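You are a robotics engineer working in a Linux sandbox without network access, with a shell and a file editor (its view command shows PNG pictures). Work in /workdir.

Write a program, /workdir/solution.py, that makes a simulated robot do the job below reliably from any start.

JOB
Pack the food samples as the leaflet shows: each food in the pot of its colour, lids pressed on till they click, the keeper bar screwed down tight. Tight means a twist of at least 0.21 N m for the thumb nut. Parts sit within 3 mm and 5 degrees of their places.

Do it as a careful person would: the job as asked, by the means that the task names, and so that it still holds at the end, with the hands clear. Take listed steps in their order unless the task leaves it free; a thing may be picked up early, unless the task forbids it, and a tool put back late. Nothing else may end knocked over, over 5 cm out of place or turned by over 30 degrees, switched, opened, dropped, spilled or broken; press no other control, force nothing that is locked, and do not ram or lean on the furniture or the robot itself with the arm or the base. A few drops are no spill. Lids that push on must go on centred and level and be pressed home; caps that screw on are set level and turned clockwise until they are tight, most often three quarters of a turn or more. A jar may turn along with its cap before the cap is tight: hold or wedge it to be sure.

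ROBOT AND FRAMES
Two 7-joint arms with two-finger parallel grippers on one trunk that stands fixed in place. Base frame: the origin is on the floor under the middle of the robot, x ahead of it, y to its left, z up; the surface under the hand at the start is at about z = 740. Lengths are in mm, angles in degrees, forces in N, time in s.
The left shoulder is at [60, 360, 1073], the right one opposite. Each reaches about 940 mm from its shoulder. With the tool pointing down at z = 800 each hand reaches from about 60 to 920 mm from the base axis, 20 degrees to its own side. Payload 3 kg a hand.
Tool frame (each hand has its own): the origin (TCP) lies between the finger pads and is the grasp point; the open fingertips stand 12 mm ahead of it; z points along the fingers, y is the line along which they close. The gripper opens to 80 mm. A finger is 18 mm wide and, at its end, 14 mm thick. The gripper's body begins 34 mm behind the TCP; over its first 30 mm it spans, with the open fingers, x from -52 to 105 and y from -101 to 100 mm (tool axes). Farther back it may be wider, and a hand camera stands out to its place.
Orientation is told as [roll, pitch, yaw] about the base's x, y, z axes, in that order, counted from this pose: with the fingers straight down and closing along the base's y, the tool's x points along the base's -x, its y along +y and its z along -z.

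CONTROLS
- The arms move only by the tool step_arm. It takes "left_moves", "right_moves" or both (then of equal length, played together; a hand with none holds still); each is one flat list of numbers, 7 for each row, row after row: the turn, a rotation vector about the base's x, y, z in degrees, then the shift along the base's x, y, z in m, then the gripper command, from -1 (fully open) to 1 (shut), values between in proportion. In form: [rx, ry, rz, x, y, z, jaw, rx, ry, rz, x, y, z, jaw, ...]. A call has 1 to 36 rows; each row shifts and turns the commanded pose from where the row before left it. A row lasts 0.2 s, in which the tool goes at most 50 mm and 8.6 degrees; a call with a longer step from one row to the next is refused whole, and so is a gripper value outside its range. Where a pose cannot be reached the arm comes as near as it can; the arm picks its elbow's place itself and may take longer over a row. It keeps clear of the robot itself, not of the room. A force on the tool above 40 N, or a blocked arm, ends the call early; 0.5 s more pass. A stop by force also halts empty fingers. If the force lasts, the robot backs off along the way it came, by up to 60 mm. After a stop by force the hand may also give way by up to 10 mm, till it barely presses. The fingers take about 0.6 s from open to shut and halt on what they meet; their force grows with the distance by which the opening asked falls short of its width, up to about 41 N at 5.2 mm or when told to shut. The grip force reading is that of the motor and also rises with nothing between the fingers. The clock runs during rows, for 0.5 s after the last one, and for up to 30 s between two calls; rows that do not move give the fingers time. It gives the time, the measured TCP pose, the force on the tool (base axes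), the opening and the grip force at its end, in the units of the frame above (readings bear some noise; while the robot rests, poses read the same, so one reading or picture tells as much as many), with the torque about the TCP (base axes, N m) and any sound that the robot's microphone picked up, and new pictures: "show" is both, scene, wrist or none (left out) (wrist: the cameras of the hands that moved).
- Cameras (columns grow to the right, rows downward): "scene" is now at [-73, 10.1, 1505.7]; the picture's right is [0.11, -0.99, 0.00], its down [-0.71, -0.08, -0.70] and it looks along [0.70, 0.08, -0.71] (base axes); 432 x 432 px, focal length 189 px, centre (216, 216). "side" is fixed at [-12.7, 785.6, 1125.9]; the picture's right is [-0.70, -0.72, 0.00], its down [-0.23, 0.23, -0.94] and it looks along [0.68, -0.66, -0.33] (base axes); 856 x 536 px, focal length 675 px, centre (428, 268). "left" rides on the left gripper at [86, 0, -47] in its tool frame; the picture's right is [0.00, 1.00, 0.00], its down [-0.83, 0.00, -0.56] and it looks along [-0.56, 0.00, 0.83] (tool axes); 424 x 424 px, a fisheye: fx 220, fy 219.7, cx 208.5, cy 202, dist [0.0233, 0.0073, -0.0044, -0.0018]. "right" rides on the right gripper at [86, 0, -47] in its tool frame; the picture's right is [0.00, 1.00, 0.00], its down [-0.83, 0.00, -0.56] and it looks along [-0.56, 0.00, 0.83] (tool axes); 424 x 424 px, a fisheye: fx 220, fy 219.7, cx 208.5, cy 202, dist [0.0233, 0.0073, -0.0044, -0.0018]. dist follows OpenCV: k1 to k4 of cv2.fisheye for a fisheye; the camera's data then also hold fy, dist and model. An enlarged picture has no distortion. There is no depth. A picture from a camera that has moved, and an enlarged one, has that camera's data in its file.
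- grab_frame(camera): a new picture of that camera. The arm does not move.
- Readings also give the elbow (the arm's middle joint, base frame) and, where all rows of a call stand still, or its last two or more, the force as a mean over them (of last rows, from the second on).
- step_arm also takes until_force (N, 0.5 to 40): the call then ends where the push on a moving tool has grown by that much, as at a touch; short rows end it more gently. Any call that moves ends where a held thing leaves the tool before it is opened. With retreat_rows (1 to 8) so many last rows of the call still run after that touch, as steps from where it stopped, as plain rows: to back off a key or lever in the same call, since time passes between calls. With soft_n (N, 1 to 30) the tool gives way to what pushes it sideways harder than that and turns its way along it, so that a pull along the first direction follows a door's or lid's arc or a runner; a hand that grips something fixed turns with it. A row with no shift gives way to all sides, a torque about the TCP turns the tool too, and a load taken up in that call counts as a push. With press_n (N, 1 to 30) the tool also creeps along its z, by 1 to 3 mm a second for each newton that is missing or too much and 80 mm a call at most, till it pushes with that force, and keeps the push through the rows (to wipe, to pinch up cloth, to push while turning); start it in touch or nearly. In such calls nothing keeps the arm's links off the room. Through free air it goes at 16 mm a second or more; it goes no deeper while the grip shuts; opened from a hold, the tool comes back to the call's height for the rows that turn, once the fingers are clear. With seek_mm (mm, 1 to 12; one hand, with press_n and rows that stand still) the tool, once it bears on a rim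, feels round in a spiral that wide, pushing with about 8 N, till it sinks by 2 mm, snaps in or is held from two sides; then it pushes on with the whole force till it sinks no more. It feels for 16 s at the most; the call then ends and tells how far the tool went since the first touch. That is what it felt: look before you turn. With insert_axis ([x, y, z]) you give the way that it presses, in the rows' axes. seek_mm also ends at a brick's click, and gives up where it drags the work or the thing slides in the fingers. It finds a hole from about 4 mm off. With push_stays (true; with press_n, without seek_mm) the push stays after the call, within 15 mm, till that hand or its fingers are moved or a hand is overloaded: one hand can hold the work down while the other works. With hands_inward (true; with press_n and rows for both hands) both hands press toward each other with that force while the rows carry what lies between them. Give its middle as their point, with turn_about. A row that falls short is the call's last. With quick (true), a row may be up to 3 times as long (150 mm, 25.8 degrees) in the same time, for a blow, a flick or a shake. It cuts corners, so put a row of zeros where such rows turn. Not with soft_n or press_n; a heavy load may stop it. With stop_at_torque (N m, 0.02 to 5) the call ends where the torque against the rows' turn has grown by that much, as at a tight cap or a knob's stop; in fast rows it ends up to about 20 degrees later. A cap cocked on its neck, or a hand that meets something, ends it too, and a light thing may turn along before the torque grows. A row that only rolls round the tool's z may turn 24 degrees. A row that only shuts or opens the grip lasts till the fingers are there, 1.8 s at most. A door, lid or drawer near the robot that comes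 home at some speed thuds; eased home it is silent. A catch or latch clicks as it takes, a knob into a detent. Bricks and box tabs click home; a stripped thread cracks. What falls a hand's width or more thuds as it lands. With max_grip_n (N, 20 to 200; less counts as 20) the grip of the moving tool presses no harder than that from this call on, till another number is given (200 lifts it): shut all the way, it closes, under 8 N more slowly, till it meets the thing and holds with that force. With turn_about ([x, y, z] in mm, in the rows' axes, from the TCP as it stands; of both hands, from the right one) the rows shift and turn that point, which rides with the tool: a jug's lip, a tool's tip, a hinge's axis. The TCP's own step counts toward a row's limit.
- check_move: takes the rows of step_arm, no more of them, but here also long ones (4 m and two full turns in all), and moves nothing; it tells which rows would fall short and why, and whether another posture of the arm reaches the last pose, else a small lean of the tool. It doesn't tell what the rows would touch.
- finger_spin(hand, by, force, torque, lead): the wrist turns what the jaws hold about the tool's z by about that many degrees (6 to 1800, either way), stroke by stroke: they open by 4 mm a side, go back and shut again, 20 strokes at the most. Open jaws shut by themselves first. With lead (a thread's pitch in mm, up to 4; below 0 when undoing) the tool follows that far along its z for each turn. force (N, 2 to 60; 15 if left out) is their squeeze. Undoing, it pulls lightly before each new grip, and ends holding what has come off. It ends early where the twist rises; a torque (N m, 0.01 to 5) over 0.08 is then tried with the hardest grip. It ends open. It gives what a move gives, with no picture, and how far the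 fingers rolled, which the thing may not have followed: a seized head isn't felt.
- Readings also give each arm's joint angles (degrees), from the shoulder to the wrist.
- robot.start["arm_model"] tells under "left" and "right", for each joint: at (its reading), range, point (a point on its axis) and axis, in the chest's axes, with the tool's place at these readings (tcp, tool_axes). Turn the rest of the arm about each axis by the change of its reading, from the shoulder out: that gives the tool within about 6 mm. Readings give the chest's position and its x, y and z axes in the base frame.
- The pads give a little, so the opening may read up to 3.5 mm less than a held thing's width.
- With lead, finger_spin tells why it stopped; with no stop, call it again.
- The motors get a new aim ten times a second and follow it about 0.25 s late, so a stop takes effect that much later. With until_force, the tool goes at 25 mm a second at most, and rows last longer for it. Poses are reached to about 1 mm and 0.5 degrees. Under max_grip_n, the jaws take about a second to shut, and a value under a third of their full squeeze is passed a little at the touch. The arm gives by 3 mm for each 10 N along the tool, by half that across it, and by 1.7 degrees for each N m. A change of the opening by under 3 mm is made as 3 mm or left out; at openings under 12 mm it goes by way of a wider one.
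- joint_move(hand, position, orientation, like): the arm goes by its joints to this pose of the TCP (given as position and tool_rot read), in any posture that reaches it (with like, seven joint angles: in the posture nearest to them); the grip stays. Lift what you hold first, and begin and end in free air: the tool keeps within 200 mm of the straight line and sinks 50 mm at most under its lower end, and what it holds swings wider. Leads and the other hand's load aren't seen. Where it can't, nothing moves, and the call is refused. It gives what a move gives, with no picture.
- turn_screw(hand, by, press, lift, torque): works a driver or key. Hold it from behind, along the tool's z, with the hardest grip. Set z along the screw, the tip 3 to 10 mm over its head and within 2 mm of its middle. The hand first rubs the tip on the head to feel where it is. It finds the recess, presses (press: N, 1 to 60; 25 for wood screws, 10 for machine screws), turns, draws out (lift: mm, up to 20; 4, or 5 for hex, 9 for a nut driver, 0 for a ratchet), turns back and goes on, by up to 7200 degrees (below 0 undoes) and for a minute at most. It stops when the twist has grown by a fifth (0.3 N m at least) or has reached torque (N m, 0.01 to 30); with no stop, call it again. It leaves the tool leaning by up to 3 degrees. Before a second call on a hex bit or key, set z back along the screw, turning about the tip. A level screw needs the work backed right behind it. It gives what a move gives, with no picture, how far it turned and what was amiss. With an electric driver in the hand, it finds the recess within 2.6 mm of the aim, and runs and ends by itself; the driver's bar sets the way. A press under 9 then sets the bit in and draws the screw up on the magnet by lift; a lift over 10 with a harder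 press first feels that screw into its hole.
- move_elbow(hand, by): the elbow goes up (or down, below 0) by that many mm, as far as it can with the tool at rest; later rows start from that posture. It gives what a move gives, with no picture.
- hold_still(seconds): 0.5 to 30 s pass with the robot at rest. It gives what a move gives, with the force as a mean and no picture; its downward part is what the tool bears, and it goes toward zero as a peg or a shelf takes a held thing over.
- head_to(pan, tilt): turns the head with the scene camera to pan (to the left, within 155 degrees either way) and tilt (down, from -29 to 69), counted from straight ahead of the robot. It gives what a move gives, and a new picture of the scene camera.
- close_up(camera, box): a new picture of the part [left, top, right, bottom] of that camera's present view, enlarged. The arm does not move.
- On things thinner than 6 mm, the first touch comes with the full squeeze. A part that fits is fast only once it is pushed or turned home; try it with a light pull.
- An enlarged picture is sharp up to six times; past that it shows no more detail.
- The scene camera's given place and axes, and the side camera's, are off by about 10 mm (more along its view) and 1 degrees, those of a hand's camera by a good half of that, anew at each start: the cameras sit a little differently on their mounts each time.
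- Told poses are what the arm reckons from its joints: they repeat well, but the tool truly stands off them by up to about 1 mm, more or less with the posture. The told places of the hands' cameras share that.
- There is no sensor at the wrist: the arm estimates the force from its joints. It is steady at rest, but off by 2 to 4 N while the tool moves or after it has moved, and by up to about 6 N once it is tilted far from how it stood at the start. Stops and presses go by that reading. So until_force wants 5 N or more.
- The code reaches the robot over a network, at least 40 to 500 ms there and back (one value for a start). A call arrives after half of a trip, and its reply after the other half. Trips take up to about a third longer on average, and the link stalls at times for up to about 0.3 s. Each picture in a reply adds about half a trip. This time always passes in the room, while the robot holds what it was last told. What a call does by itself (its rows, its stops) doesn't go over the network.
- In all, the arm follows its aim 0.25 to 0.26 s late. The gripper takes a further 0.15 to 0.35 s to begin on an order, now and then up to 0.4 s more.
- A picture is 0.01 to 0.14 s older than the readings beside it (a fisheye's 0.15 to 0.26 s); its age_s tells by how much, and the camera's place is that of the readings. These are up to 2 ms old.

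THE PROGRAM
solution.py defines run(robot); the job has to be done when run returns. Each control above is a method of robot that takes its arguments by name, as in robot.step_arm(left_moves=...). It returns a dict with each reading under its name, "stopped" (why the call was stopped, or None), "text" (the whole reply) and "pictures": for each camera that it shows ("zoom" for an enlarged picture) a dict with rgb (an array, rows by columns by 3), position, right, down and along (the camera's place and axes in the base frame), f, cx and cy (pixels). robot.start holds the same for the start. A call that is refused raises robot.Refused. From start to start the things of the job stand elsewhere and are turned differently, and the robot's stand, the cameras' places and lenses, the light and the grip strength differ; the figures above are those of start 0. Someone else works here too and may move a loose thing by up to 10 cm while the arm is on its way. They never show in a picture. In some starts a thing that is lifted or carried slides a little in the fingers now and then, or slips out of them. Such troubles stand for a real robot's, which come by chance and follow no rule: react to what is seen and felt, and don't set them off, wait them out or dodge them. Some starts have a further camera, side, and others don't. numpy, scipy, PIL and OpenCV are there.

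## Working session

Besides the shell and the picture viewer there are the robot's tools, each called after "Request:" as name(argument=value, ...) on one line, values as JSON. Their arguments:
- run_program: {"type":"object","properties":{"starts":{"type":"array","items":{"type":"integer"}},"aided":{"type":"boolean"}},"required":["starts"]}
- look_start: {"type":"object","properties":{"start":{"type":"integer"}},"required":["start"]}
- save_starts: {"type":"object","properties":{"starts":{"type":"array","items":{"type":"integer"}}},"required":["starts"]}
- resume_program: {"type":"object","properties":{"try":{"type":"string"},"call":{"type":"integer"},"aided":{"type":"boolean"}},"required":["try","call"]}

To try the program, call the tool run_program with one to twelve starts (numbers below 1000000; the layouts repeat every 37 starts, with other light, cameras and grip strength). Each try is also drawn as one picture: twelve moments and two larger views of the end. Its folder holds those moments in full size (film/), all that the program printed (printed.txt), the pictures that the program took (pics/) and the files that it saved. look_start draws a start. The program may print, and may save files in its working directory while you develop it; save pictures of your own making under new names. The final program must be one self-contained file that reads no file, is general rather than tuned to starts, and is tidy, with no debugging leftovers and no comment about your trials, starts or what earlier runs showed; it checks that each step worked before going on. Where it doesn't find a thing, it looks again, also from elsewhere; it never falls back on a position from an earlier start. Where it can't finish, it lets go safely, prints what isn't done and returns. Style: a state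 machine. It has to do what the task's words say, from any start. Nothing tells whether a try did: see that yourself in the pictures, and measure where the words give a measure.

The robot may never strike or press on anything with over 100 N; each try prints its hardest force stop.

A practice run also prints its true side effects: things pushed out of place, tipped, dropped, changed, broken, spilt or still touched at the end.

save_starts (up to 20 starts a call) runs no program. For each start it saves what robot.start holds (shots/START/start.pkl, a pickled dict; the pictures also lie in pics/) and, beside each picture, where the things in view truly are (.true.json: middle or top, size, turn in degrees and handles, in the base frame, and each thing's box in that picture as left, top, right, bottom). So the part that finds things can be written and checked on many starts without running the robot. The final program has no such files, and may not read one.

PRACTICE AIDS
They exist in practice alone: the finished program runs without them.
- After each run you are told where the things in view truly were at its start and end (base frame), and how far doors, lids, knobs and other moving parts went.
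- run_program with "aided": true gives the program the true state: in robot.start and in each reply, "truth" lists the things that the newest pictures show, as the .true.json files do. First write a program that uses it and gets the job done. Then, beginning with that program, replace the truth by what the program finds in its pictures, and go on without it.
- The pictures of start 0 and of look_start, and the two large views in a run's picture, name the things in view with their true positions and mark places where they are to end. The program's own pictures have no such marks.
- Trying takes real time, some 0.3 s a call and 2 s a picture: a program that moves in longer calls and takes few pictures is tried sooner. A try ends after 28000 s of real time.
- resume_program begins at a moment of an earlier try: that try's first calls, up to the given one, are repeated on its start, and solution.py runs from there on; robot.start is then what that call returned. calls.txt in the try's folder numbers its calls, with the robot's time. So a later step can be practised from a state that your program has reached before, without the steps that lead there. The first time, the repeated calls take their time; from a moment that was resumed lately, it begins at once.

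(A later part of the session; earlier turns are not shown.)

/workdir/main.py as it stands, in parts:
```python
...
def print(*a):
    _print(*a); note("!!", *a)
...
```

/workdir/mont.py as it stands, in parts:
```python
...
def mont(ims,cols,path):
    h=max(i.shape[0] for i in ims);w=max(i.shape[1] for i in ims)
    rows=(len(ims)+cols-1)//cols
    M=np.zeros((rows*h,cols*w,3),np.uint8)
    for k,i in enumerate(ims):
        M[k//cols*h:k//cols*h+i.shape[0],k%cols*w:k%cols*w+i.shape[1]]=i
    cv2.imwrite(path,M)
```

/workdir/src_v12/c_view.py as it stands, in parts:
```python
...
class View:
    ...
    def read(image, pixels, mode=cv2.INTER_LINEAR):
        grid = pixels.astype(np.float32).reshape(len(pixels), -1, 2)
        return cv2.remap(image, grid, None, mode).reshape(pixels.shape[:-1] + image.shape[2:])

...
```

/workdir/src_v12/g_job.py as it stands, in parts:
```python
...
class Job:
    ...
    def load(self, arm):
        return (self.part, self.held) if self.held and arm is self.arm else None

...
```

Request:
run_program(starts=[213,215,208,214])

```text
start 213: the program ran to its end; ended at 1332 s after 628 calls; force stops 0; side effects: none; picture: runs/086_start213/film.png
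truly, at the start (base frame, mm): sample carrier middle [645.0, 83.0, 782.0], turned -10.0 degrees; white sample pot middle [732.0, 370.0, 762.0], turned -97.0 degrees; rice ball middle [492.0, -280.0, 756.0], turned -85.0 degrees; brown sample pot middle [466.0, 419.0, 762.0], turned 144.0 degrees; chicken bite middle [572.0, -219.0, 755.0], turned -71.0 degrees; orange sample pot middle [771.0, 494.0, 762.0], turned -175.0 degrees; carrot round middle [514.0, -137.0, 755.0], turned -99.0 degrees; yellow sample pot middle [888.0, 307.0, 762.0], turned -139.0 degrees; small corn round middle [503.0, -208.0, 754.0], turned -92.0 degrees; green sample pot middle [601.0, 476.0, 762.0], turned -135.0 degrees; chayote cube middle [583.0, -147.0, 755.0], turned -78.0 degrees; red sample pot middle [653.0, 362.0, 762.0], turned 22.0 degrees; watermelon cube middle [562.0, -290.0, 755.0], turned -64.0 degrees; keeper bar middle [734.0, -177.0, 757.0], turned -78.0 degrees; pot lid middle [559.0, 361.0, 747.0], turned -144.0 degrees; pot lid middle [474.0, 300.0, 747.0], turned -88.0 degrees
truly, at the end (base frame, mm): sample carrier middle [645.0, 83.0, 782.0], turned -11.0 degrees; white sample pot middle [574.0, 142.0, 770.0], turned -118.0 degrees; rice ball middle [572.0, 142.0, 764.0], turned -104.0 degrees; brown sample pot middle [655.0, 128.0, 770.0], turned -172.0 degrees; chicken bite middle [653.0, 128.0, 763.0], turned -5.0 degrees; orange sample pot middle [734.0, 111.0, 770.0], turned 179.0 degrees; carrot round middle [735.0, 112.0, 762.0], turned -90.0 degrees; yellow sample pot middle [557.0, 54.0, 770.0], turned -155.0 degrees; small corn round middle [558.0, 54.0, 762.0], turned -88.0 degrees; green sample pot middle [637.0, 38.0, 769.0], turned 159.0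 degrees; chayote cube middle [638.0, 37.0, 762.0], turned -102.0 degrees; red sample pot middle [717.0, 23.0, 769.0], turned 16.0 degrees; watermelon cube middle [717.0, 23.0, 762.0], turned -102.0 degrees; keeper bar middle [645.0, 83.0, 801.0], turned -12.0 degrees; pot lid middle [637.0, 38.0, 790.0], turned 179.0 degrees; pot lid middle [717.0, 23.0, 789.0], turned -84.0 degrees
grasp: the white pot is not where it was
the thumb nut is tight at 0.48 N m

start 215: the program ran to its end; ended at 1183 s after 634 calls; force stops 0; side effects: none; picture: runs/086_start215/film.png
truly, at the start (base frame, mm): sample carrier middle [557.0, 136.0, 782.0], turned -91.0 degrees; white sample pot middle [496.0, 416.0, 762.0], turned -117.0 degrees; rice ball middle [402.0, -259.0, 756.0], turned -85.0 degrees; brown sample pot middle [576.0, 355.0, 762.0], turned -101.0 degrees; chicken bite middle [482.0, -198.0, 755.0], turned -71.0 degrees; orange sample pot middle [658.0, 625.0, 762.0], turned 135.0 degrees; carrot round middle [424.0, -116.0, 755.0], turned -99.0 degrees; yellow sample pot middle [702.0, 322.0, 762.0], turned -152.0 degrees; small corn round middle [413.0, -188.0, 754.0], turned -92.0 degrees; green sample pot middle [368.0, 510.0, 762.0], turned 14.0 degrees; chayote cube middle [493.0, -127.0, 755.0], turned -78.0 degrees; red sample pot middle [569.0, 579.0, 762.0], turned 17.0 degrees; watermelon cube middle [472.0, -269.0, 755.0], turned -64.0 degrees; keeper bar middle [619.0, -150.0, 757.0], turned -91.0 degrees; pot lid middle [358.0, 327.0, 747.0], turned 101.0 degrees; pot lid middle [396.0, 423.0, 747.0], turned -96.0 degrees
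truly, at the end (base frame, mm): sample carrier middle [556.0, 137.0, 782.0], turned -91.0 degrees; white sample pot middle [603.0, 218.0, 769.0], turned -88.0 degrees; rice ball middle [602.0, 219.0, 763.0], turned -76.0 degrees; brown sample pot middle [602.0, 137.0, 770.0], turned -108.0 degrees; chicken bite middle [602.0, 136.0, 763.0], turned -93.0 degrees; orange sample pot middle [599.0, 54.0, 769.0], turned 137.0 degrees; carrot round middle [600.0, 56.0, 762.0], turned -95.0 degrees; yellow sample pot middle [512.0, 219.0, 769.0], turned -152.0 degrees; small corn round middle [513.0, 218.0, 761.0], turned -87.0 degrees; green sample pot middle [510.0, 139.0, 769.0], turned -147.0 degrees; chayote cube middle [509.0, 138.0, 762.0], turned -92.0 degrees; red sample pot middle [508.0, 56.0, 770.0], turned 5.0 degrees; watermelon cube middle [508.0, 55.0, 763.0], turned -88.0 degrees; keeper bar middle [555.0, 138.0, 801.0], turned -91.0 degrees; pot lid middle [603.0, 218.0, 790.0], turned 105.0 degrees; pot lid middle [510.0, 139.0, 790.0], turned -117.0 degrees
grasp: the orange pot is not where it was
the thumb nut is tight at 0.46 N m

start 208: the program ran to its end; ended at 1325 s after 672 calls; force stops 0; side effects: none; picture: runs/086_start208/film.png
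truly, at the start (base frame, mm): sample carrier middle [694.0, 76.0, 782.0], turned -91.0 degrees; white sample pot middle [858.0, 456.0, 762.0], turned 36.0 degrees; rice ball middle [546.0, -304.0, 756.0], turned -72.0 degrees; brown sample pot middle [511.0, 353.0, 762.0], turned -134.0 degrees; chicken bite middle [610.0, -227.0, 755.0], turned -58.0 degrees; orange sample pot middle [928.0, 344.0, 762.0], turned 12.0 degrees; carrot round middle [535.0, -160.0, 755.0], turned -86.0 degrees; yellow sample pot middle [882.0, 243.0, 762.0], turned 2.0 degrees; small corn round middle [541.0, -232.0, 754.0], turned -79.0 degrees; green sample pot middle [769.0, 473.0, 762.0], turned 82.0 degrees; chayote cube middle [605.0, -155.0, 755.0], turned -65.0 degrees; red sample pot middle [812.0, 361.0, 762.0], turned -68.0 degrees; watermelon cube middle [616.0, -299.0, 755.0], turned -51.0 degrees; keeper bar middle [741.0, -179.0, 757.0], turned -88.0 degrees; pot lid middle [605.0, 560.0, 747.0], turned 31.0 degrees; pot lid middle [483.0, 249.0, 747.0], turned -13.0 degrees
truly, at the end (base frame, mm): sample carrier middle [693.0, 76.0, 782.0], turned -91.0 degrees; white sample pot middle [740.0, 157.0, 769.0], turned 65.0 degrees; rice ball middle [738.0, 159.0, 763.0], turned -62.0 degrees; brown sample pot middle [738.0, 75.0, 769.0], turned -140.0 degrees; chicken bite middle [735.0, 74.0, 762.0], turned -95.0 degrees; orange sample pot middle [736.0, -8.0, 770.0], turned 62.0 degrees; carrot round middle [735.0, -10.0, 762.0], turned -82.0 degrees; yellow sample pot middle [648.0, 159.0, 770.0], turned -3.0 degrees; small corn round middle [649.0, 160.0, 762.0], turned -53.0 degrees; green sample pot middle [647.0, 78.0, 770.0], turned -79.0 degrees; chayote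 cube middle [647.0, 79.0, 762.0], turned -2.0 degrees; red sample pot middle [644.0, -5.0, 769.0], turned -70.0 degrees; watermelon cube middle [644.0, -5.0, 762.0], turned -92.0 degrees; keeper bar middle [693.0, 76.0, 801.0], turned -92.0 degrees; pot lid middle [649.0, 159.0, 790.0], turned 15.0 degrees; pot lid middle [739.0, 157.0, 789.0], turned 30.0 degrees
grasp: the left hand has lost what it held
grasp: the jaws do not hold the lid
the thumb nut is tight at 0.39 N m

start 214: the program ran to its end; ended at 1262 s after 649 calls; force stops 0; side effects: none; picture: runs/086_start214/film.png
truly, at the start (base frame, mm): sample carrier middle [667.0, 135.0, 782.0], turned -90.0 degrees; white sample pot middle [865.0, 464.0, 762.0], turned -180.0 degrees; rice ball middle [495.0, -254.0, 756.0], turned -76.0 degrees; brown sample pot middle [564.0, 337.0, 762.0], turned 55.0 degrees; chicken bite middle [565.0, -181.0, 755.0], turned -62.0 degrees; orange sample pot middle [733.0, 627.0, 762.0], turned 99.0 degrees; carrot round middle [494.0, -109.0, 755.0], turned -90.0 degrees; yellow sample pot middle [517.0, 438.0, 762.0], turned 13.0 degrees; small corn round middle [495.0, -181.0, 754.0], turned -83.0 degrees; green sample pot middle [631.0, 570.0, 762.0], turned -137.0 degrees; chayote cube middle [564.0, -109.0, 755.0], turned -69.0 degrees; red sample pot middle [677.0, 398.0, 762.0], turned -68.0 degrees; watermelon cube middle [565.0, -253.0, 755.0], turned -55.0 degrees; keeper bar middle [671.0, -148.0, 757.0], turned -97.0 degrees; pot lid middle [539.0, 580.0, 747.0], turned 133.0 degrees; pot lid middle [418.0, 431.0, 747.0], turned -85.0 degrees
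truly, at the end (base frame, mm): sample carrier middle [666.0, 134.0, 782.0], turned -90.0 degrees; white sample pot middle [714.0, 215.0, 769.0], turned -144.0 degrees; rice ball middle [713.0, 216.0, 763.0], turned -88.0 degrees; brown sample pot middle [712.0, 133.0, 770.0], turned 49.0 degrees; chicken bite middle [710.0, 132.0, 763.0], turned -91.0 degrees; orange sample pot middle [710.0, 51.0, 769.0], turned 96.0 degrees; carrot round middle [711.0, 52.0, 762.0], turned -88.0 degrees; yellow sample pot middle [622.0, 217.0, 770.0], turned -2.0 degrees; small corn round middle [621.0, 217.0, 762.0], turned -78.0 degrees; green sample pot middle [620.0, 135.0, 769.0], turned -158.0 degrees; chayote cube middle [619.0, 135.0, 762.0], turned -91.0 degrees; red sample pot middle [620.0, 53.0, 769.0], turned -69.0 degrees; watermelon cube middle [619.0, 53.0, 762.0], turned -91.0 degrees; keeper bar middle [666.0, 133.0, 801.0], turned -91.0 degrees; pot lid middle [620.0, 135.0, 790.0], turned 96.0 degrees; pot lid middle [620.0, 53.0, 789.0], turned -82.0 degrees
grasp: the white pot is not where it was
the thumb nut is tight at 0.43 N m
```

```bash
cd /workdir && cp final_v3.py solution.py && ls runs/085_start213/pics | sort -n | tail -60 | tr '\n' ' '; echo; grep -n "finger_spin\|hold_still" runs/085_start213/calls.txt | tr '\n' ';'; echo; ls runs/085_start208/pics | grep png | sort -n | tail -50 | tr '\n' ' '; grep -n "finger_spin\|hold_still" runs/085_start208/calls.txt | tr '\n' ';'; cat mont.py probe.py; grep -n "hop\|down \|held\|in hand" runs/086_start213/log.txt | tail -14
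```

```text
500_left.json 500_left.png 502_left.json 502_left.png 506_left.json 506_left.png 510_left.json 510_left.png 525_left.json 525_left.png 529_right.json 529_right.png 531_right.json 531_right.png 535_right.json 535_right.png 539_right.json 539_right.png 552_right.json 552_right.png 557_left.json 557_left.png 559_left.json 559_left.png 563_left.json 563_left.png 567_left.json 567_left.png 612_left.json 612_left.png 710_left.json 710_left.png 717_left.json 717_left.png 719_left.json 719_left.png 723_left.json 723_left.png 728_left.json 728_left.png 773_left.json 773_left.png 785_left.json 785_left.png 793_right.json 793_right.png 795_right.json 795_right.png 799_right.json 799_right.png 803_right.json 803_right.png 834_right.json 834_right.png 851_right.json 851_right.png 869_right.json 869_right.png 875_right.json 875_right.png 
553:553 1062.5 s hold_still;649:649 1188.5 s hold_still;710:710 1281.5 s hold_still;722:722 1298.0 s hold_still;749:749 1410.7 s finger_spin;750:750 1472.1 s finger_spin;751:751 1534.5 s finger_spin;752:752 1549.8 s finger_spin;810:810 1623.0 s hold_still;
506_left.png 511_left.png 528_left.png 530_left.png 532_left.png 536_left.png 541_left.png 556_left.png 559_right.png 561_right.png 565_right.png 569_right.png 583_right.png 586_left.png 588_left.png 592_left.png 600_left.png 603_left.png 605_left.png 609_right.png 611_right.png 615_right.png 619_right.png 632_right.png 641_left.png 643_left.png 647_left.png 652_left.png 752_left.png 771_left.png 787_left.png 805_left.png 824_left.png 842_left.png 860_left.png 878_left.png 897_left.png 913_left.png 938_left.png 957_left.png 975_left.png 992_left.png 1010_left.png 1028_left.png 1045_left.png 1063_left.png 1081_left.png 1099_left.png 1104_left.png 1107_left.png 542:542 981.1 s hold_still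;575:575 1036.7 s hold_still;669:669 1204.0 s finger_spin;670:670 1281.6 s finger_spin;671:671 1351.0 s finger_spin;672:672 1390.1 s finger_spin;854:854 1618.2 s hold_still;1038:1038 1849.5 s hold_still;import cv2,numpy as np,sys,os
def mont(ims,cols,path):
    h=max(i.shape[0] for i in ims);w=max(i.shape[1] for i in ims)
    rows=(len(ims)+cols-1)//cols
    M=np.zeros((rows*h,cols*w,3),np.uint8)
    for k,i in enumerate(ims):
        M[k//cols*h:k//cols*h+i.shape[0],k%cols*w:k%cols*w+i.shape[1]]=i
    cv2.imwrite(path,M)
def run(robot):
    print(robot.start["stopped"], robot.start["left_wrist_force"], robot.start["right_wrist_force"], [l for l in robot.start["text"].splitlines() if "heard" in l])
383:   [443] down 0.30 [ 1.7 -0.6  3.6]
404:   [461] held [-1.02  0.25 15.1 ] [0.92 0.34 0.  ] 0.00 0.80 83
406:   [465] in hand [ 0.97 -0.26 -0.38] 0.29 0.68 0.66 82 56.30
409:   [468] hop [0. 0. 0.] -4.30 [0.09 0.04] [-0.6  0.4 -1. ]
410:   [470] down -0.10 [-1.3 -0.2  5.5]
430:   [488] held [-0.59  0.34 15.1 ] [-0.22 -0.6   0.  ] 0.08 0.98 83
432:   [492] in hand [ 0.55 -0.09  0.45] 0.04 1.00 1.00 82 53.80
435:   [497] hop [0. 0. 0.] -4.80 [0.27 0.52] [-0.1  0.7 -1.1]
436:   [501] hop [0. 0. 0.] -4.60 [0.47 0.12] [-0.3 -0.4 -1.2]
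437:   [503] down 0.30 [-2.2 -0.4  6.1]
451:   [517] held [ 0.03 -0.01 19.4 ] [ 0.64 -0.84  0.  ] 0.00 1.00 49
453:   [521] in hand [ 0.49 -0.06 -0.45] 0.67 0.98 0.92 49 28.60
456:   [526] hop [0. 0. 0.] -4.10 [ 0.59 -0.59] [ 0.6 -1.2  0.6]
458:   [528] down 0.20 [-0.1 -1.2 -0.6]
```

```bash
cd /workdir && python3 - <<'E'
import cv2,numpy as np
from mont import mont
ims=[]
for n in "552_right 559_left 563_left 567_left 612_left 710_left 723_left 728_left 773_left 799_right 803_right 834_right".split():
    im=cv2.imread(f'runs/085_start213/pics/{n}.png')
    im=cv2.resize(im[100:400,60:360],(400,400),interpolation=cv2.INTER_CUBIC); cv2.putText(im,n,(4,18),0,0.6,(0,0,255),2); ims.append(im)
mont(ims,4,'v.png')
E
cat src/b_arm.py | sed -n 1,260p | grep -n "def sink" -B40 -A60
```

```text
143-            raise Trouble(f"the {self.side} hand has lost what it held")
144-        return reply["stopped"] or ("out of reach" if "out of reach" in reply["text"] else None)
145-
146-    def play(self, poses, **options):
147-        """Pass through these poses, setting out from where the tool is measured to be."""
148-        for first in range(0, len(poses), 36):
149-            frames = [self.tool] + [pose.frame for pose in poses[first:first + 36]]
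150-            stop = self.send([np.append(Rotation.from_matrix(b.axes @ a.axes.T).as_rotvec(degrees=True), b.p - a.p)
151-                              for a, b in zip(frames, frames[1:])], **options)
152-            if stop:
153-                return stop
154-        return None
155-
156-    def go(self, *goals, stride=42.0):
157-        """Through free air, by way of these poses."""
158-        poses = []
159-        for goal in goals:
160-            poses += (poses[-1] if poses else self.pose).steps_to(goal, stride) + [goal]
161-        stop = self.play(poses)
162-        if stop and (self.reply["stopped"] or np.linalg.norm(self.tool.p - goals[-1].p) > 3):
163-            raise Trouble(f"the {self.side} arm stopped: {stop}")
164-
165-    def touched(self, stop):
166-        if stop and not self.reply["stopped"]:
167-            raise Trouble(f"the {self.side} arm stopped: {stop}")
168-        return bool(stop)
169-
170-    def feel(self, goal, force=TOUCH, stride=5.0):
171-        """Slowly to the goal.  True if something is met on the way."""
172-        return self.touched(self.play(self.pose.steps_to(goal, stride), until_force=force))
173-
174-    def settle(self, goal):
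175-        """Feel to the goal and take out what the joints' friction leaves.  True if something is met."""
176-        for _ in range(3):
177-            if self.feel(goal):
178-                return True
179-            if apart(goal.p, self.tool.p) < 0.3:
180-                break
181-        return False
182-
183:    def sink(self, depth, stride, **options):
184-        """Straight down, or up, with no sideways correction.  True if that ends early."""
185-        count = int(np.ceil(max(abs(depth) / stride, 1)))
186-        return self.touched(self.send([np.array([0, 0, 0, 0, 0, -depth / count])] * count, **options))
187-
188-    def jaws(self, opening, **options):
189-        self.opening = float(np.clip(opening, 0, 80))
190-        self.send(np.zeros((1, 6)), **options)
191-
192-    def pinch(self, width):
193-        """Close on a soft thing in one go, to somewhat under its width; further only if that gives no hold."""
194-        for share in SOFT_GRIPS:
195-            self.jaws(share * width, max_grip_n=20)
196-            note("pinch", share * width, self.gap, self.squeeze)
197-            if self.squeeze > GENTLE:
198-                return
199-            self.jaws(width + 8)
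200-
201-    def untwist(self):
202-        """Take back a flip of the wrist or a sideways drift of the elbow, which bring joints to their ends."""
203-        joints = self.reading("joint angles")
204-        if abs(joints[4]) > 110 or joints[5] < -12:
205-            bearing = self.bearing(self.tool.p)
206-            x, y, _ = self.shoulder + 500 * turn(bearing)[:, 0]
207-            self.call("joint_move", hand=self.side, position=[x, y, SURVEY_HEIGHT],
208-                      orientation=[0.0, 0.0, bearing], like=USUAL_POSTURE)
209-            note("unflip", np.array(joints), np.array(self.reading("joint angles")))
210-        elif abs(joints[2]) > 30:
211-            self.call("move_elbow", hand=self.side, by=200)
212-
213-    def look(self):
214-        self.send(np.zeros((2, 6)), show="wrist")
215-        return View(self.reply["pictures"][self.side], self.lens, self.tool, self.gap)
```

View /workdir/v.png

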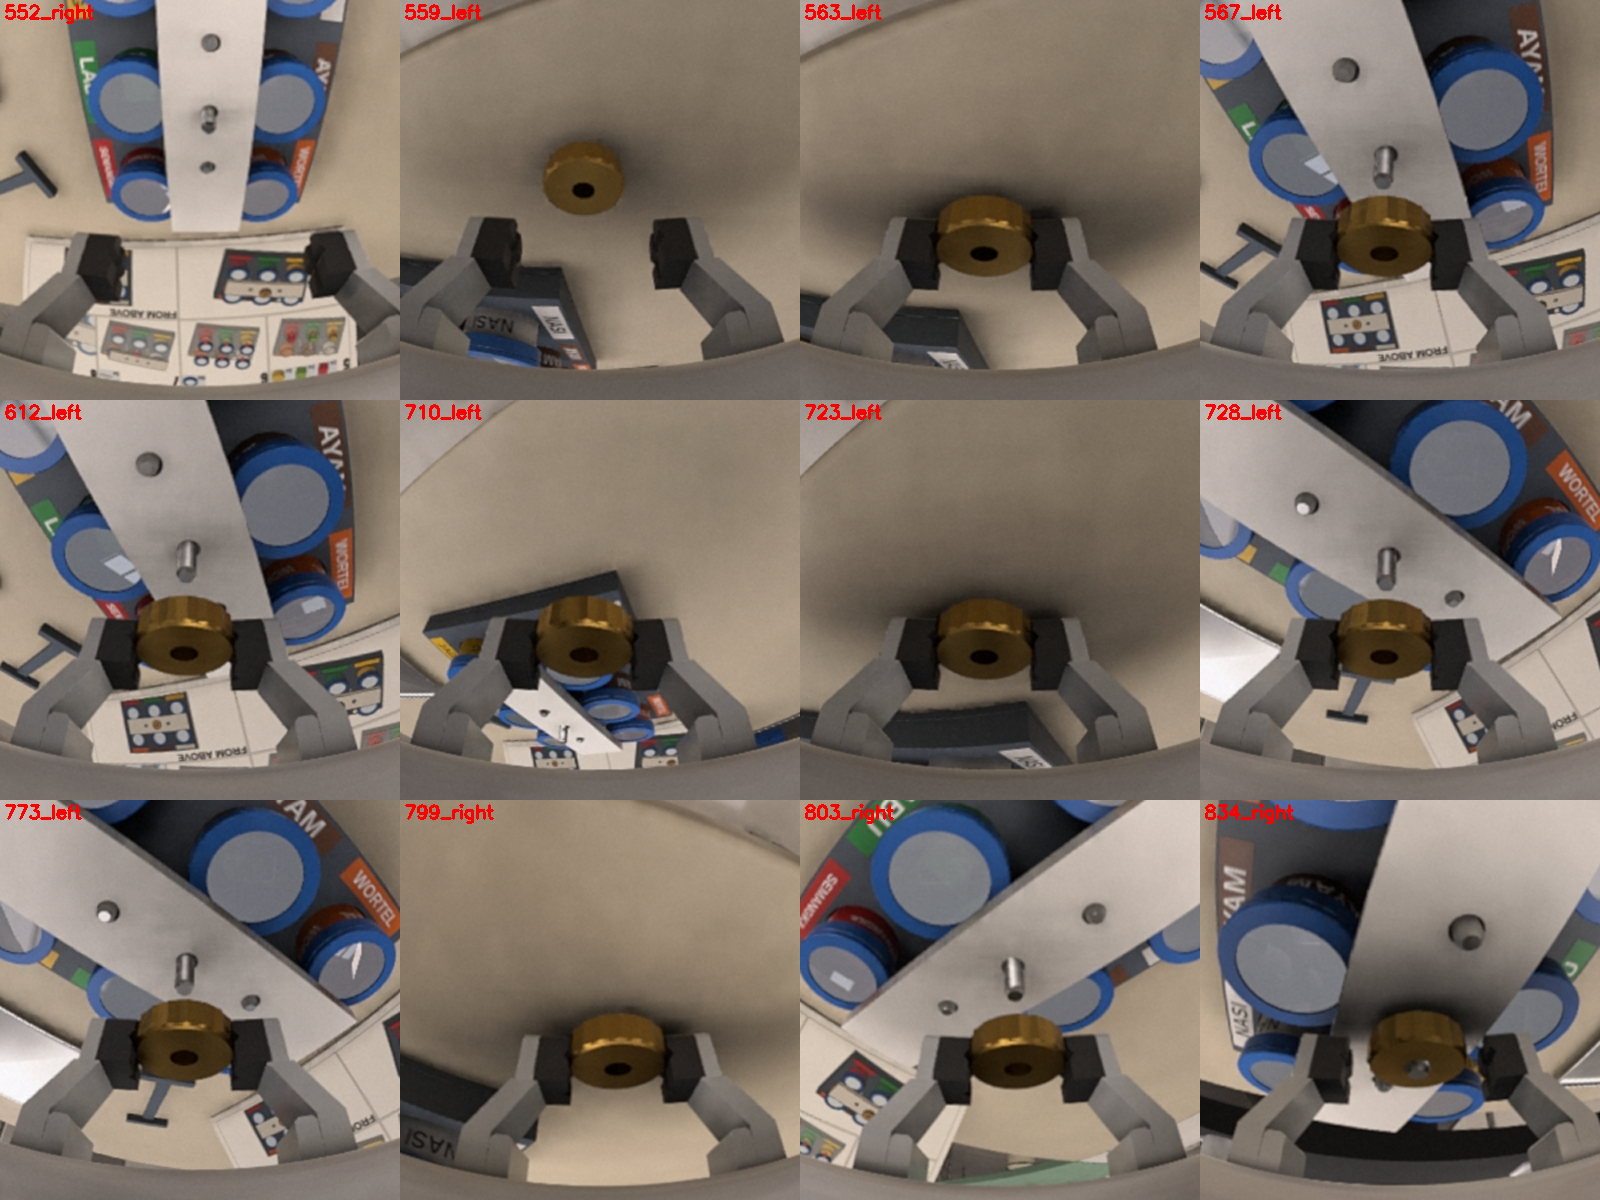

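```bash
cd /workdir && grep -c "nut does not come to rest\|nut does not find\|not tight yet" runs/0[4-9]*/printed.txt | grep -v ":0"; echo; cat runs/0[5-8]*_start*/printed.txt | grep -v "is tight at" | sort | uniq -c | sort -rn | head -30; for f in $(grep -l "nut does not come to rest" runs/*/log.txt); do echo $f; grep -B14 "nut does not come to rest" $f | cut -c1-150 | head -40; done | head -120
```

```text
runs/085_start208/printed.txt:2
runs/085_start213/printed.txt:4

     26 carry: dropped
     15 approach: no arm can bring the yellow pot to its place
     14 grasp: the left hand has lost what it held
      8 seat: something is in the way of the lid
      8 approach: the left arm finds no free way
      8 approach: the brown pot is not where it was
      7 grasp: the lid is not where it was
      7 carry: the left hand has lost what it held
      7 approach: the rice is not where it was
      7 approach: the orange pot is not where it was
      6 seat: the lid does not come to rest in its place
      6 grasp: the jaws do not hold the rice
      6 check: the lid is not in its place
      6 approach: no arm can bring the brown pot to its place
      5 seat: the thumb nut does not come to rest in its place
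      5 grasp: the orange pot is not where it was
      5 carry: the right hand has lost what it held
      4 seat: the brown pot does not come to rest in its place
      4 grasp: the yellow pot is not where it was
      4 grasp: the white pot is not where it was
      4 grasp: the right hand has lost what it held
      4 grasp: the keeper bar is not where it was
      2 the lid is nowhere to be seen
      2 not done: yellow pot
      2 hard 16.8 42.0
      2 grasp: the rice is not where it was
      2 grasp: the jaws do not hold the lid
      2 check: the orange pot is not in its place
      2 carry: held like this, the lid cannot be put in its place
      2 approach: the green pot is not where it was
```

```bash
cd /workdir && python3 - <<'E'
import glob,re
for f in sorted(glob.glob('runs/0[4-9]*/log.txt')):
    t=open(f).read()
    i=t.find("CHOOSE ('nut'")
    if i<0: continue
    t=t[i:]
    side=re.findall(r'plan thumb nut \d+ (\w+)',t)
    hops=re.findall(r'hop (\[.*?\]) (\S+) (\[.*?\]) (\[.*?\])',t)
    down=re.findall(r'\] down (\S+) (\[.*?\])',t)
    if len(hops)!=1 or len(down)!=1 or abs(float(down[0][0]))>1: print(f[5:-8],side,len(hops),hops[-1:] ,down)
    else: print('.',end='')
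E
```

```text
.040_start21 ['left'] 3 [('[0.  1.2 0. ]', '-4.40', '[-0.55 -0.41]', '[ 0.8 -1.7  1.2]')] [('0.30', '[-1.8 -0.6  6.1]')]
.040_start23 ['right'] 2 [('[1.04 0.6  0.  ]', '-4.60', '[0.37 0.19]', '[ 1.1  2.9 -1.1]')] [('0.40', '[-1.6  1.8  4.8]')]
..040_start29 ['left', 'left'] 4 [('[-1.04  0.6   0.  ]', '-4.40', '[ 0.44 -0.44]', '[ 0.3 -3.   1.2]')] [('-0.90', '[-1.4 -1.8  1.1]')]
.040_start31 ['left'] 4 [('[-1.04  0.6   0.  ]', '-4.40', '[ 0.3  -0.56]', '[-1.3 -0.7 -0.5]')] [('0.00', '[-1.3 -1.6 -1.8]')]
040_start32 ['left'] 17 [('[ 0.62 -2.32  0.  ]', '-4.39', '[ 1.13 -0.34]', '[ 3.  -0.8  0.1]')] [('-0.20', '[ 0.9 -0.1  0.4]')]
..044_start32 ['right'] 1 [('[0. 0. 0.]', '-4.49', '[0.42 0.27]', '[ 0.   1.5 -0.7]')] [('1.01', '[-0.2  0.4 -1. ]')]
...........053_start157 ['left', 'right'] 14 [('[-2.32 -0.62  0.  ]', '-5.10', '[-0.18 -0.64]', '[ 0.1 -1.5 -0.7]')] [('-0.00', '[ 0.8 -0.9 -0.1]')]
....053_start163 ['left'] 3 [('[0.  1.2 0. ]', '-4.10', '[-0.64 -0.5 ]', '[ 1.6 -3.6  0.3]')] [('0.60', '[ 1.2 -1.5  0.4]')]
.........059_start176 ['left'] 2 [('[1.04 0.6  0.  ]', '-3.40', '[ 0.19 -0.97]', '[ 1.9 -0.4 -0.3]')] [('0.10', '[ 1.3 -1.1  1.7]')]
..............
```

```bash
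cd /workdir && python3 - <<'E'
import cv2,numpy as np
from mont import mont
ims=[]
for n in "647_left 652_left 752_left 824_left 913_left 938_left 1010_left 1063_left 1081_left 1099_left".split():
    im=cv2.imread(f'runs/085_start208/pics/{n}.png')
    im=cv2.resize(im[190:350,120:280],(400,400),interpolation=cv2.INTER_CUBIC); cv2.putText(im,n,(4,18),0,0.6,(0,0,255),2); ims.append(im)
import glob,os
for d in ('086_start208','085_start213'):
    f=sorted(glob.glob(f'runs/{d}/pics/*.png'),key=lambda x:int(os.path.basename(x).split('_')[0]))[-2]
    im=cv2.resize(cv2.imread(f)[190:350,120:280],(400,400),interpolation=cv2.INTER_CUBIC); cv2.putText(im,d,(4,18),0,0.6,(0,0,255),2); ims.append(im)
mont(ims,4,'v.png')
E
sed -n 530,675p runs/085_start208/calls.txt | awk '{printf "%s:%s%s ",$1,$2,($4=="step_arm"?"":$4)}'; tail -30 runs/086_start208/log.txt | cut -c1-200
```

```text
530:955.0 531:960.3 532:964.3 533:965.3 534:969.2 535:970.2 536:971.9 537:974.3 538:975.7 539:976.7 540:978.3 541:979.5 542:981.1hold_still 543:982.6 544:983.9 545:985.3 546:987.6 547:988.6 548:991.1 549:992.1 550:995.6 551:996.6 552:1001.4 553:1002.5move_elbow 554:1006.7 555:1007.7 556:1011.6 557:1012.6 558:1013.7 559:1015.4 560:1016.8 561:1017.8 562:1019.1 563:1020.6 564:1022.5 565:1023.5 566:1024.8 567:1025.6 568:1026.4 569:1027.2 570:1028.8 571:1030.4 572:1031.4 573:1033.3 574:1034.9 575:1036.7hold_still 576:1038.1 577:1040.1 578:1041.1 579:1045.4 580:1047.7 581:1048.7 582:1050.1 583:1051.5 584:1055.9 585:1060.1 586:1061.2 587:1065.7 588:1066.8 589:1067.9 590:1069.5 591:1070.9 592:1072.0 593:1073.3 594:1074.7 595:1075.8move_elbow 596:1077.7 597:1078.7 598:1079.9 599:1080.7 600:1081.6 601:1083.5 602:1084.4 603:1085.2 604:1086.0 605:1086.8 606:1088.7 607:1089.5 608:1090.5 609:1091.4 610:1093.3 611:1094.1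 612:1094.9 613:1095.7 614:1096.6 615:1098.5 616:1099.3 617:1100.1 618:1100.9 619:1102.9 620:1103.7 621:1104.6 622:1105.5 623:1106.3 624:1108.3 625:1109.1 626:1109.9 627:1111.5 628:1112.9 629:1113.7 630:1114.8 631:1115.6 632:1116.4 633:1118.2 634:1119.1 635:1119.9 636:1120.7 637:1121.5 638:1123.6 639:1125.0 640:1126.0 641:1126.8 642:1127.6 643:1128.4 644:1130.1 645:1131.4 646:1132.2 647:1133.1 648:1133.9 649:1134.7 650:1136.7 651:1137.5 652:1138.3 653:1139.2 654:1140.0 655:1141.8 656:1143.2 657:1144.1 658:1144.9 659:1145.7 660:1146.5 661:1148.6 662:1150.0 663:1150.8 664:1151.9 665:1152.7 666:1153.5 667:1155.2 668:1156.2 669:1204.0finger_spin 670:1281.6finger_spin 671:1351.0finger_spin 672:1390.1finger_spin 673:1397.9 674:1400.4 675:1401.2    [598] twist 0.24 False False
   [611] stroke -14.70 [0.11 0.17 0.17 0.12 0.11 0.3  0.16 0.2  0.15 0.33] 0.80 11.60 0 0
   [614] carrier 4 [0.09 0.14 0.  ] 0.02 0.62 346
   [614] twist 0.21 False False
   [629] stroke -38.70 [ 0.27  0.1   0.16  0.06  0.11 -0.1   0.27  0.12  0.26  0.28] 0.40 10.10 0 0
   [632] carrier 4 [ 0.08 -0.    0.  ] 0.04 0.60 356
   [632] twist 0.25 False False
   [646] << step_arm None heard: pop, pop, pop, pop, pop, pop
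   [647] << step_arm None heard: snap, snap, snap, snap
   [647] stroke -63.90 [0.22 0.38 0.22 0.26 0.47 0.47 0.25 0.34 0.55 0.59] 0.90 6.70 6 4
   [648] << step_arm None heard: pop
   [650] << step_arm None heard: snap, snap, snap
   [650] carrier 4 [ 0.1  -0.05  0.  ] -0.36 0.69 357
   [650] twist 0.39 False False
   [652] << step_arm None heard: pop, pop, pop
   [653] << step_arm None heard: pop
   [654] << step_arm None heard: snap
   [655] << step_arm None heard: snap
   [656] << step_arm None heard: pop
   [662] << step_arm None heard: pop
   [663] << step_arm None heard: snap
   [663] stroke -88.50 [-0.02 -0.09  0.19 -0.2  -0.08  0.04  0.1  -0.04  0.22  0.38] 3.10 5.30 13 10
   [664] << step_arm None heard: snap, snap, snap
   [666] carrier 4 [-0.48  0.08  0.  ] -0.06 0.80 281
   [666] twist 0.27 True False
   [669] !! the thumb nut is tight at 0.39 N m
[669] CHOOSE  t=1317
[669] INSPECT  t=1317
   [671] carrier 4 [0.95 0.27 0.  ] 0.09 0.77 585
   [671] inspect lid 0.56 1.2 lid 0.56 1.3 lid 0.76 1.1 lid 0.55 1.6 lid 0.73 0.7 lid 0.83 0.5 bar 0.80 0.6 nut 0.77 0.7
```

View /workdir/v.png

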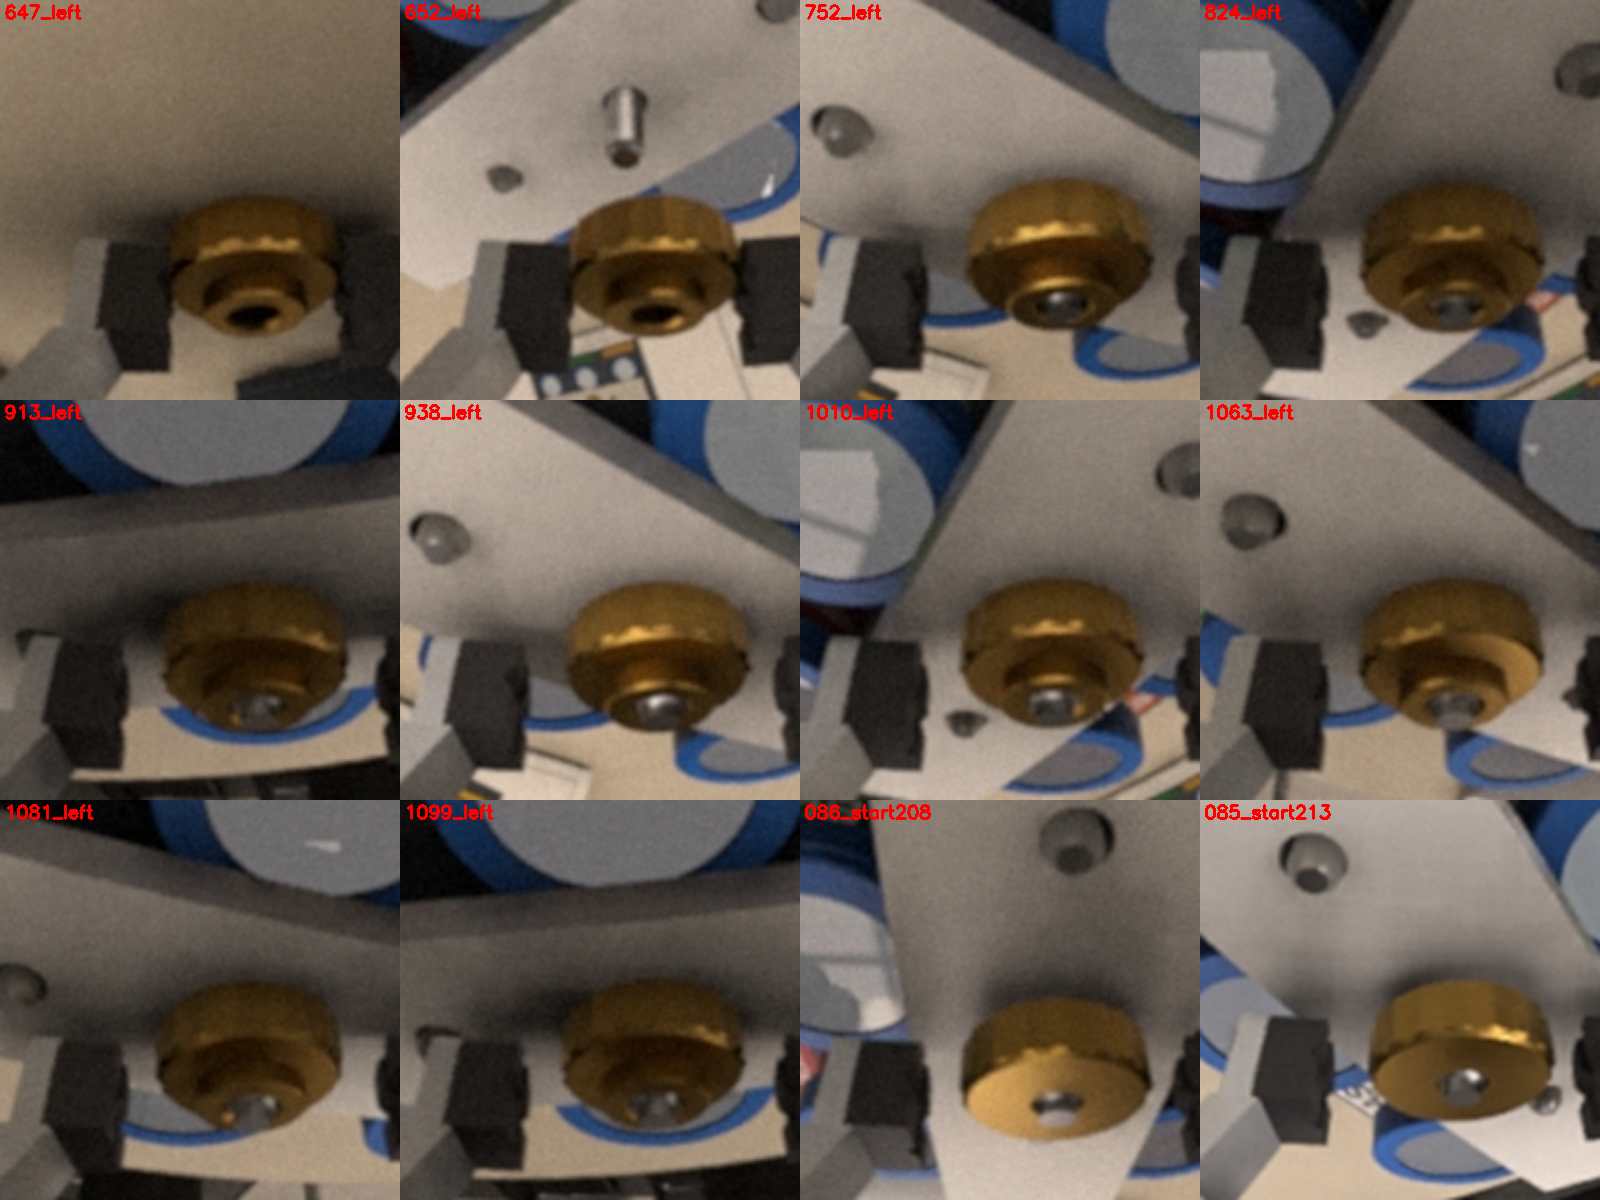

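```bash
cd /workdir && cat > nuts.py <<'E'
import sys,glob,os,cv2,json,numpy as np
from mont import mont
ims=[]
for r in sys.argv[1:]:
  for d in sorted(glob.glob(f'runs/{r}_*')):
    fs=sorted(glob.glob(d+'/pics/*.png'),key=lambda x:int(os.path.basename(x).split('_')[0]))
    f=next(f for f in fs[::-1] if json.load(open(f[:-3]+'json')).get('position',[0,0,0])[2]<890)
    im=cv2.resize(cv2.imread(f)[225:345,150:270],(240,240),interpolation=cv2.INTER_CUBIC); cv2.putText(im,d[5:8]+' '+d[-3:],(4,18),0,0.6,(0,0,255),2); ims.append(im)
mont(ims,6,'v.png')
E
python3 nuts.py 071 085; cat src/d_shapes.py
```

```text
# ---------------------------------------------------------------- the parts

NO_EDGES = np.zeros((0, 6))
CARRIER_TOP, WELL_FLOOR, POT_FLOOR, POT_RIM = 24.0, 7.0, 11.0, 52.0      # above the table
LID_SEAT, BAR_SEAT, PIN_TOP, STUD_TOP = 43.0, 56.0, 71.0, 84.0
TRAY_FLOOR, BAR_RESTS = 4.0, 12.0
CARRIER_SIZE = (250.0, 188.0)
WELLS = {"orange": (82, 46), "brown": (0, 46), "white": (-82, 46),
         "red": (82, -46), "green": (0, -46), "yellow": (-82, -46)}


def lathe(*profile):
    return np.vstack([ring(radius, z, 48) for radius, z in profile])


def lump(length, width, height, power):
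    """A rounded box: power 2 is an ellipsoid, higher powers have sharper corners."""
    around, up = np.radians(lattice(np.arange(0, 360, 7.5), np.arange(-82.5, 83, 15))).T
    rays = np.stack([np.cos(up) * np.cos(around), np.cos(up) * np.sin(around), np.sin(up)], 1)
    points = rays / np.linalg.norm(rays, power, axis=1, keepdims=True)
    return (points + UP) * [length / 2, width / 2, height / 2]


def slab(length, width, height):
    return lattice(np.linspace(-length / 2, length / 2, 23), [-width / 2, 0, width / 2], [0, height])


@dataclass(frozen=True, eq=False)
class Shape:
    """The look of a part; its origin lies under its middle."""
    hull: np.ndarray            # points whose convex hull is its silhouette
    marks: np.ndarray           # edges on its top face
    skin: np.ndarray            # points at which its colour shows
    period: float = 0.0         # turn after which it looks the same; 0 if it is round
    pitch: float = 0.0          # how far its top is tipped toward x
    under: np.ndarray = field(default_factory=NO_EDGES.copy)     # edges on its underside

    @property
    def size(self):
        return np.ptp(self.hull, axis=0)

    @property
    def middle(self):
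        return (self.hull.min(0) + self.hull.max(0)) / 2

    @property
    def axis(self):
        return turn(0, self.pitch)[:, 2]

    def edges(self, eye, count=56):
        """Its edges as seen from eye, all in its own frame."""
        if not len(self.hull):
            return self.marks
        rays = self.hull - eye
        ahead = unit(np.clip(0, rays.min(0), rays.max(0)))
        shadow = rays @ np.linalg.svd([ahead])[2][1:].T / np.maximum(rays @ ahead, 1.0)[:, None]
        loop = self.hull[cv2.convexHull(shadow.astype(np.float32), returnPoints=False).ravel()]
        legs = np.roll(loop, -1, 0) - loop
        lengths = np.linalg.norm(np.cross(legs, unit(loop - eye)), axis=1)
        run = (np.arange(count) + 0.5) / count * lengths.sum()
        leg = np.searchsorted(np.cumsum(lengths), run)
        share = 1 - (np.cumsum(lengths)[leg] - run) / lengths[leg]
        silhouette = np.hstack([loop[leg] + share[:, None] * legs[leg], unit(legs[leg])])
        return np.vstack([silhouette, self.marks[unit(eye - self.marks[:, :3]) @ self.axis > 0.2],
                          self.under[unit(eye - self.under[:, :3]) @ self.axis < -0.4]])


@lru_cache(maxsize=None)
def tipped(shape, pitch):
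    """The shape of a round part that has fallen: at pitch 90 it lies on its side, at 180 on its head."""
    if not pitch:
        return shape
    axes = turn(0, pitch)
    hull = (shape.hull - shape.middle) @ axes.T
    lift = (shape.hull[:, 2].min() * (pitch == 180) - hull[:, 2].min()) * UP
    hull, body = hull + lift, Frame(lift - axes @ shape.middle, axes)
    marks, under = (np.hstack([body.out(edges[:, :3]), edges[:, 3:] @ axes.T]) for edges in (shape.marks, shape.under))
    skins = {180: shape.skin * [1.08, 1.08, 1], 90: ring(0.3, 0.9, 16) * np.ptp(hull, axis=0)}
    skin = skins.get(pitch, 0.88 * hull[::4] + 0.12 * hull.mean(0))
    return Shape(hull, marks, skin, 360 * (pitch < 180), pitch, under)


def carrier_marks():
    z = CARRIER_TOP
    marks = [line_edge((x, -90, z), (x, 90, z), 20) for x in (-125, 125)]
    for x, y in WELLS.values():
        side = np.sign(y)
        marks += [ring_edge(25.8, z, 28, (x, y)),
                  line_edge((x - 32, side * 75.5, z), (x + 32, side * 75.5, z), 12)]
        marks += [line_edge((end, side * 78, z), (end, side * 91, z), 4) for end in (x - 33.2, x + 33.2)]
    return np.vstack(marks)


def food_shape(hull, period=0.0):
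    return Shape(hull, NO_EDGES, ring(0.28 * np.ptp(hull[:, 1]), 0.85 * hull[:, 2].max(), 16), period)


CARRIER = Shape(np.zeros((0, 3)), carrier_marks(), np.zeros((0, 3)), 360)
POT = Shape(lathe((24.9, 1), (24.9, 43.2)), ring_edge(21.5, 45, 40), np.vstack([ring(7, 45, 6), ring(15, 45, 14)]))
LID = Shape(lathe((28.6, 0.8), (28.6, 12.2)), ring_edge(21, 12.2, 40), ring(24.8, 13, 24),
            under=np.vstack([ring_edge(20.7, 10.8, 40), ring_edge(25.6, 1.0, 12)]))
NUT = Shape(lathe((15, 4), (15, 15.5)), ring_edge(4, 16, 14), ring(9.5, 16, 16))
BAR = Shape(slab(220, 54, 10), np.vstack([ring_edge(4.75, 10, 14, (x, 0)) for x in (-41, 0, 41)]),
            lattice(np.arange(-90, 91, 30), [-15, 15], [10]), 180)
FOODS = {"orange": ("carrot", food_shape(lathe((13, 2), (13.3, 20.7)))),
         "brown": ("chicken", food_shape(lump(29.5, 24.8, 23.5, 2.75), 180)),
         "white": ("rice", food_shape(lump(30, 30, 26.8, 2.45))),
         "red": ("watermelon", food_shape(lump(23.3, 23.3, 22.5, 13), 90)),
         "green": ("chayote", food_shape(lump(23.4, 23.4, 21.5, 12), 90)),
         "yellow": ("corn", food_shape(lathe((15.2, 2.5), (15.2, 19))))}


# ---------------------------------------------------------------- measuring

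Fit = namedtuple("Fit", "frame support count")      # support: share of the seen edge points that agree


def edges_of(view, shape, frame):
    local = shape.edges(frame.into(view.eye.p))
    return local[:, :3], frame.out(local[:, :3]), local[:, 3:] @ frame.axes.T


def nudged(frame, change):
    return frame @ Frame(change[:3], Rotation.from_rotvec(change[3:6], degrees=True).as_matrix())


def best_backed(views, shape, guess, reach, turns=(0.0,), depths=(0.0,), blur=1.0):
    """The frame near the guess at which the shape's edges are best backed by these pictures, and how well."""
    step = 1.2 * blur * min(np.linalg.norm(guess.p - view.eye.p) / view.focal[0] for view in views)
    shifts = lattice(spread(reach, step), spread(reach, step), depths)
    shifts = shifts[np.hypot(shifts[:, 0], shifts[:, 1]) < reach + step] @ guess.axes.T
    best, found = -1.0, guess
    for angle in turns:
        frame, score = Frame(guess.p, guess.axes @ turn(angle)), 0.0
        for view in views:
            _, points, tangents = edges_of(view, shape, frame)
            backing, seen = view.edge_score(points, tangents, shifts, blur)
            score = score + backing / (seen + 0.3 * len(points)) / len(views)
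        if score.max() > best:
            best, found = score.max(), frame.moved(shifts[score.argmax()])
    return found, best


def search(view, *terms, **options):
    return best_backed([view], *terms, **options)[0]


def refine(view, shape, guess, slack, reaches=(2.5, 1.5, 1.5), agree=0.8):
    """Fit the shape's edges to a fraction of a pixel.

    slack: how far it may be off in its own x, y, z, roll, pitch and yaw; 0 keeps that one fixed.
    """
    slack = np.array(slack, float)
    basis, state = np.diag(slack)[slack > 0], np.zeros((slack > 0).sum())
    for reach in reaches:
        local, points, tangents = edges_of(view, shape, nudged(guess, state @ basis))
        found, normals, contrast = view.edges(points, tangents, reach)
        clear = contrast > 5

        def misses(values):
            pixels = view.project(nudged(guess, values @ basis).out(local[clear]))
            return np.concatenate([((pixels - found[clear]) * normals[clear]).sum(1), 0.3 * values])

        result = least_squares(misses, state, loss="cauchy", f_scale=reach / 4, max_nfev=25)
        state = result.x
    count = int((contrast > 0).sum())
    agreeing = (np.abs(result.fun[:clear.sum()]) < agree).sum()
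    return Fit(nudged(guess, state @ basis), agreeing / max(count, 0.3 * len(local)), count)


def calibrate(lens, views, fits):
    """Solve the camera's mounting error from views of the carrier, each with its own fit of it.

    Returns the carrier's frame and the median miss in pixels.
    """
    def carrier(values):
        return Frame.at(values[0], values[1], TABLE, values[2])

    state = np.array([*fits[0].p[:2], fits[0].yaw, *lens.error])
    doubt = np.array([15, 15, 15, 0.7, 0.7, 0.7, 0.4])
    for reach in (2.0, 2.0, 1.5):
        seen = []
        for view, frame in zip(views, fits):
            local, points, tangents = edges_of(view, CARRIER, frame)
            found, normals, contrast = view.edges(points, tangents, reach)
            seen.append([rows[contrast > 8] for rows in (local, found, normals)])

        def misses(values):
            parts = []
            for view, (local, found, normals) in zip(views, seen):
                view.mount(values[3:])
                parts.append(((view.project(carrier(values).out(local)) - found) * normals).sum(1))
            return np.concatenate(parts + [0.6 * values[3:] / doubt])

        for scale in (4.0, 0.4):
            state = least_squares(misses, state, loss="cauchy", f_scale=scale).x
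        miss = float(np.median(np.abs(misses(state))))
        fits = [carrier(state)] * len(views)
    lens.error = state[3:]
    return carrier(state), miss
```

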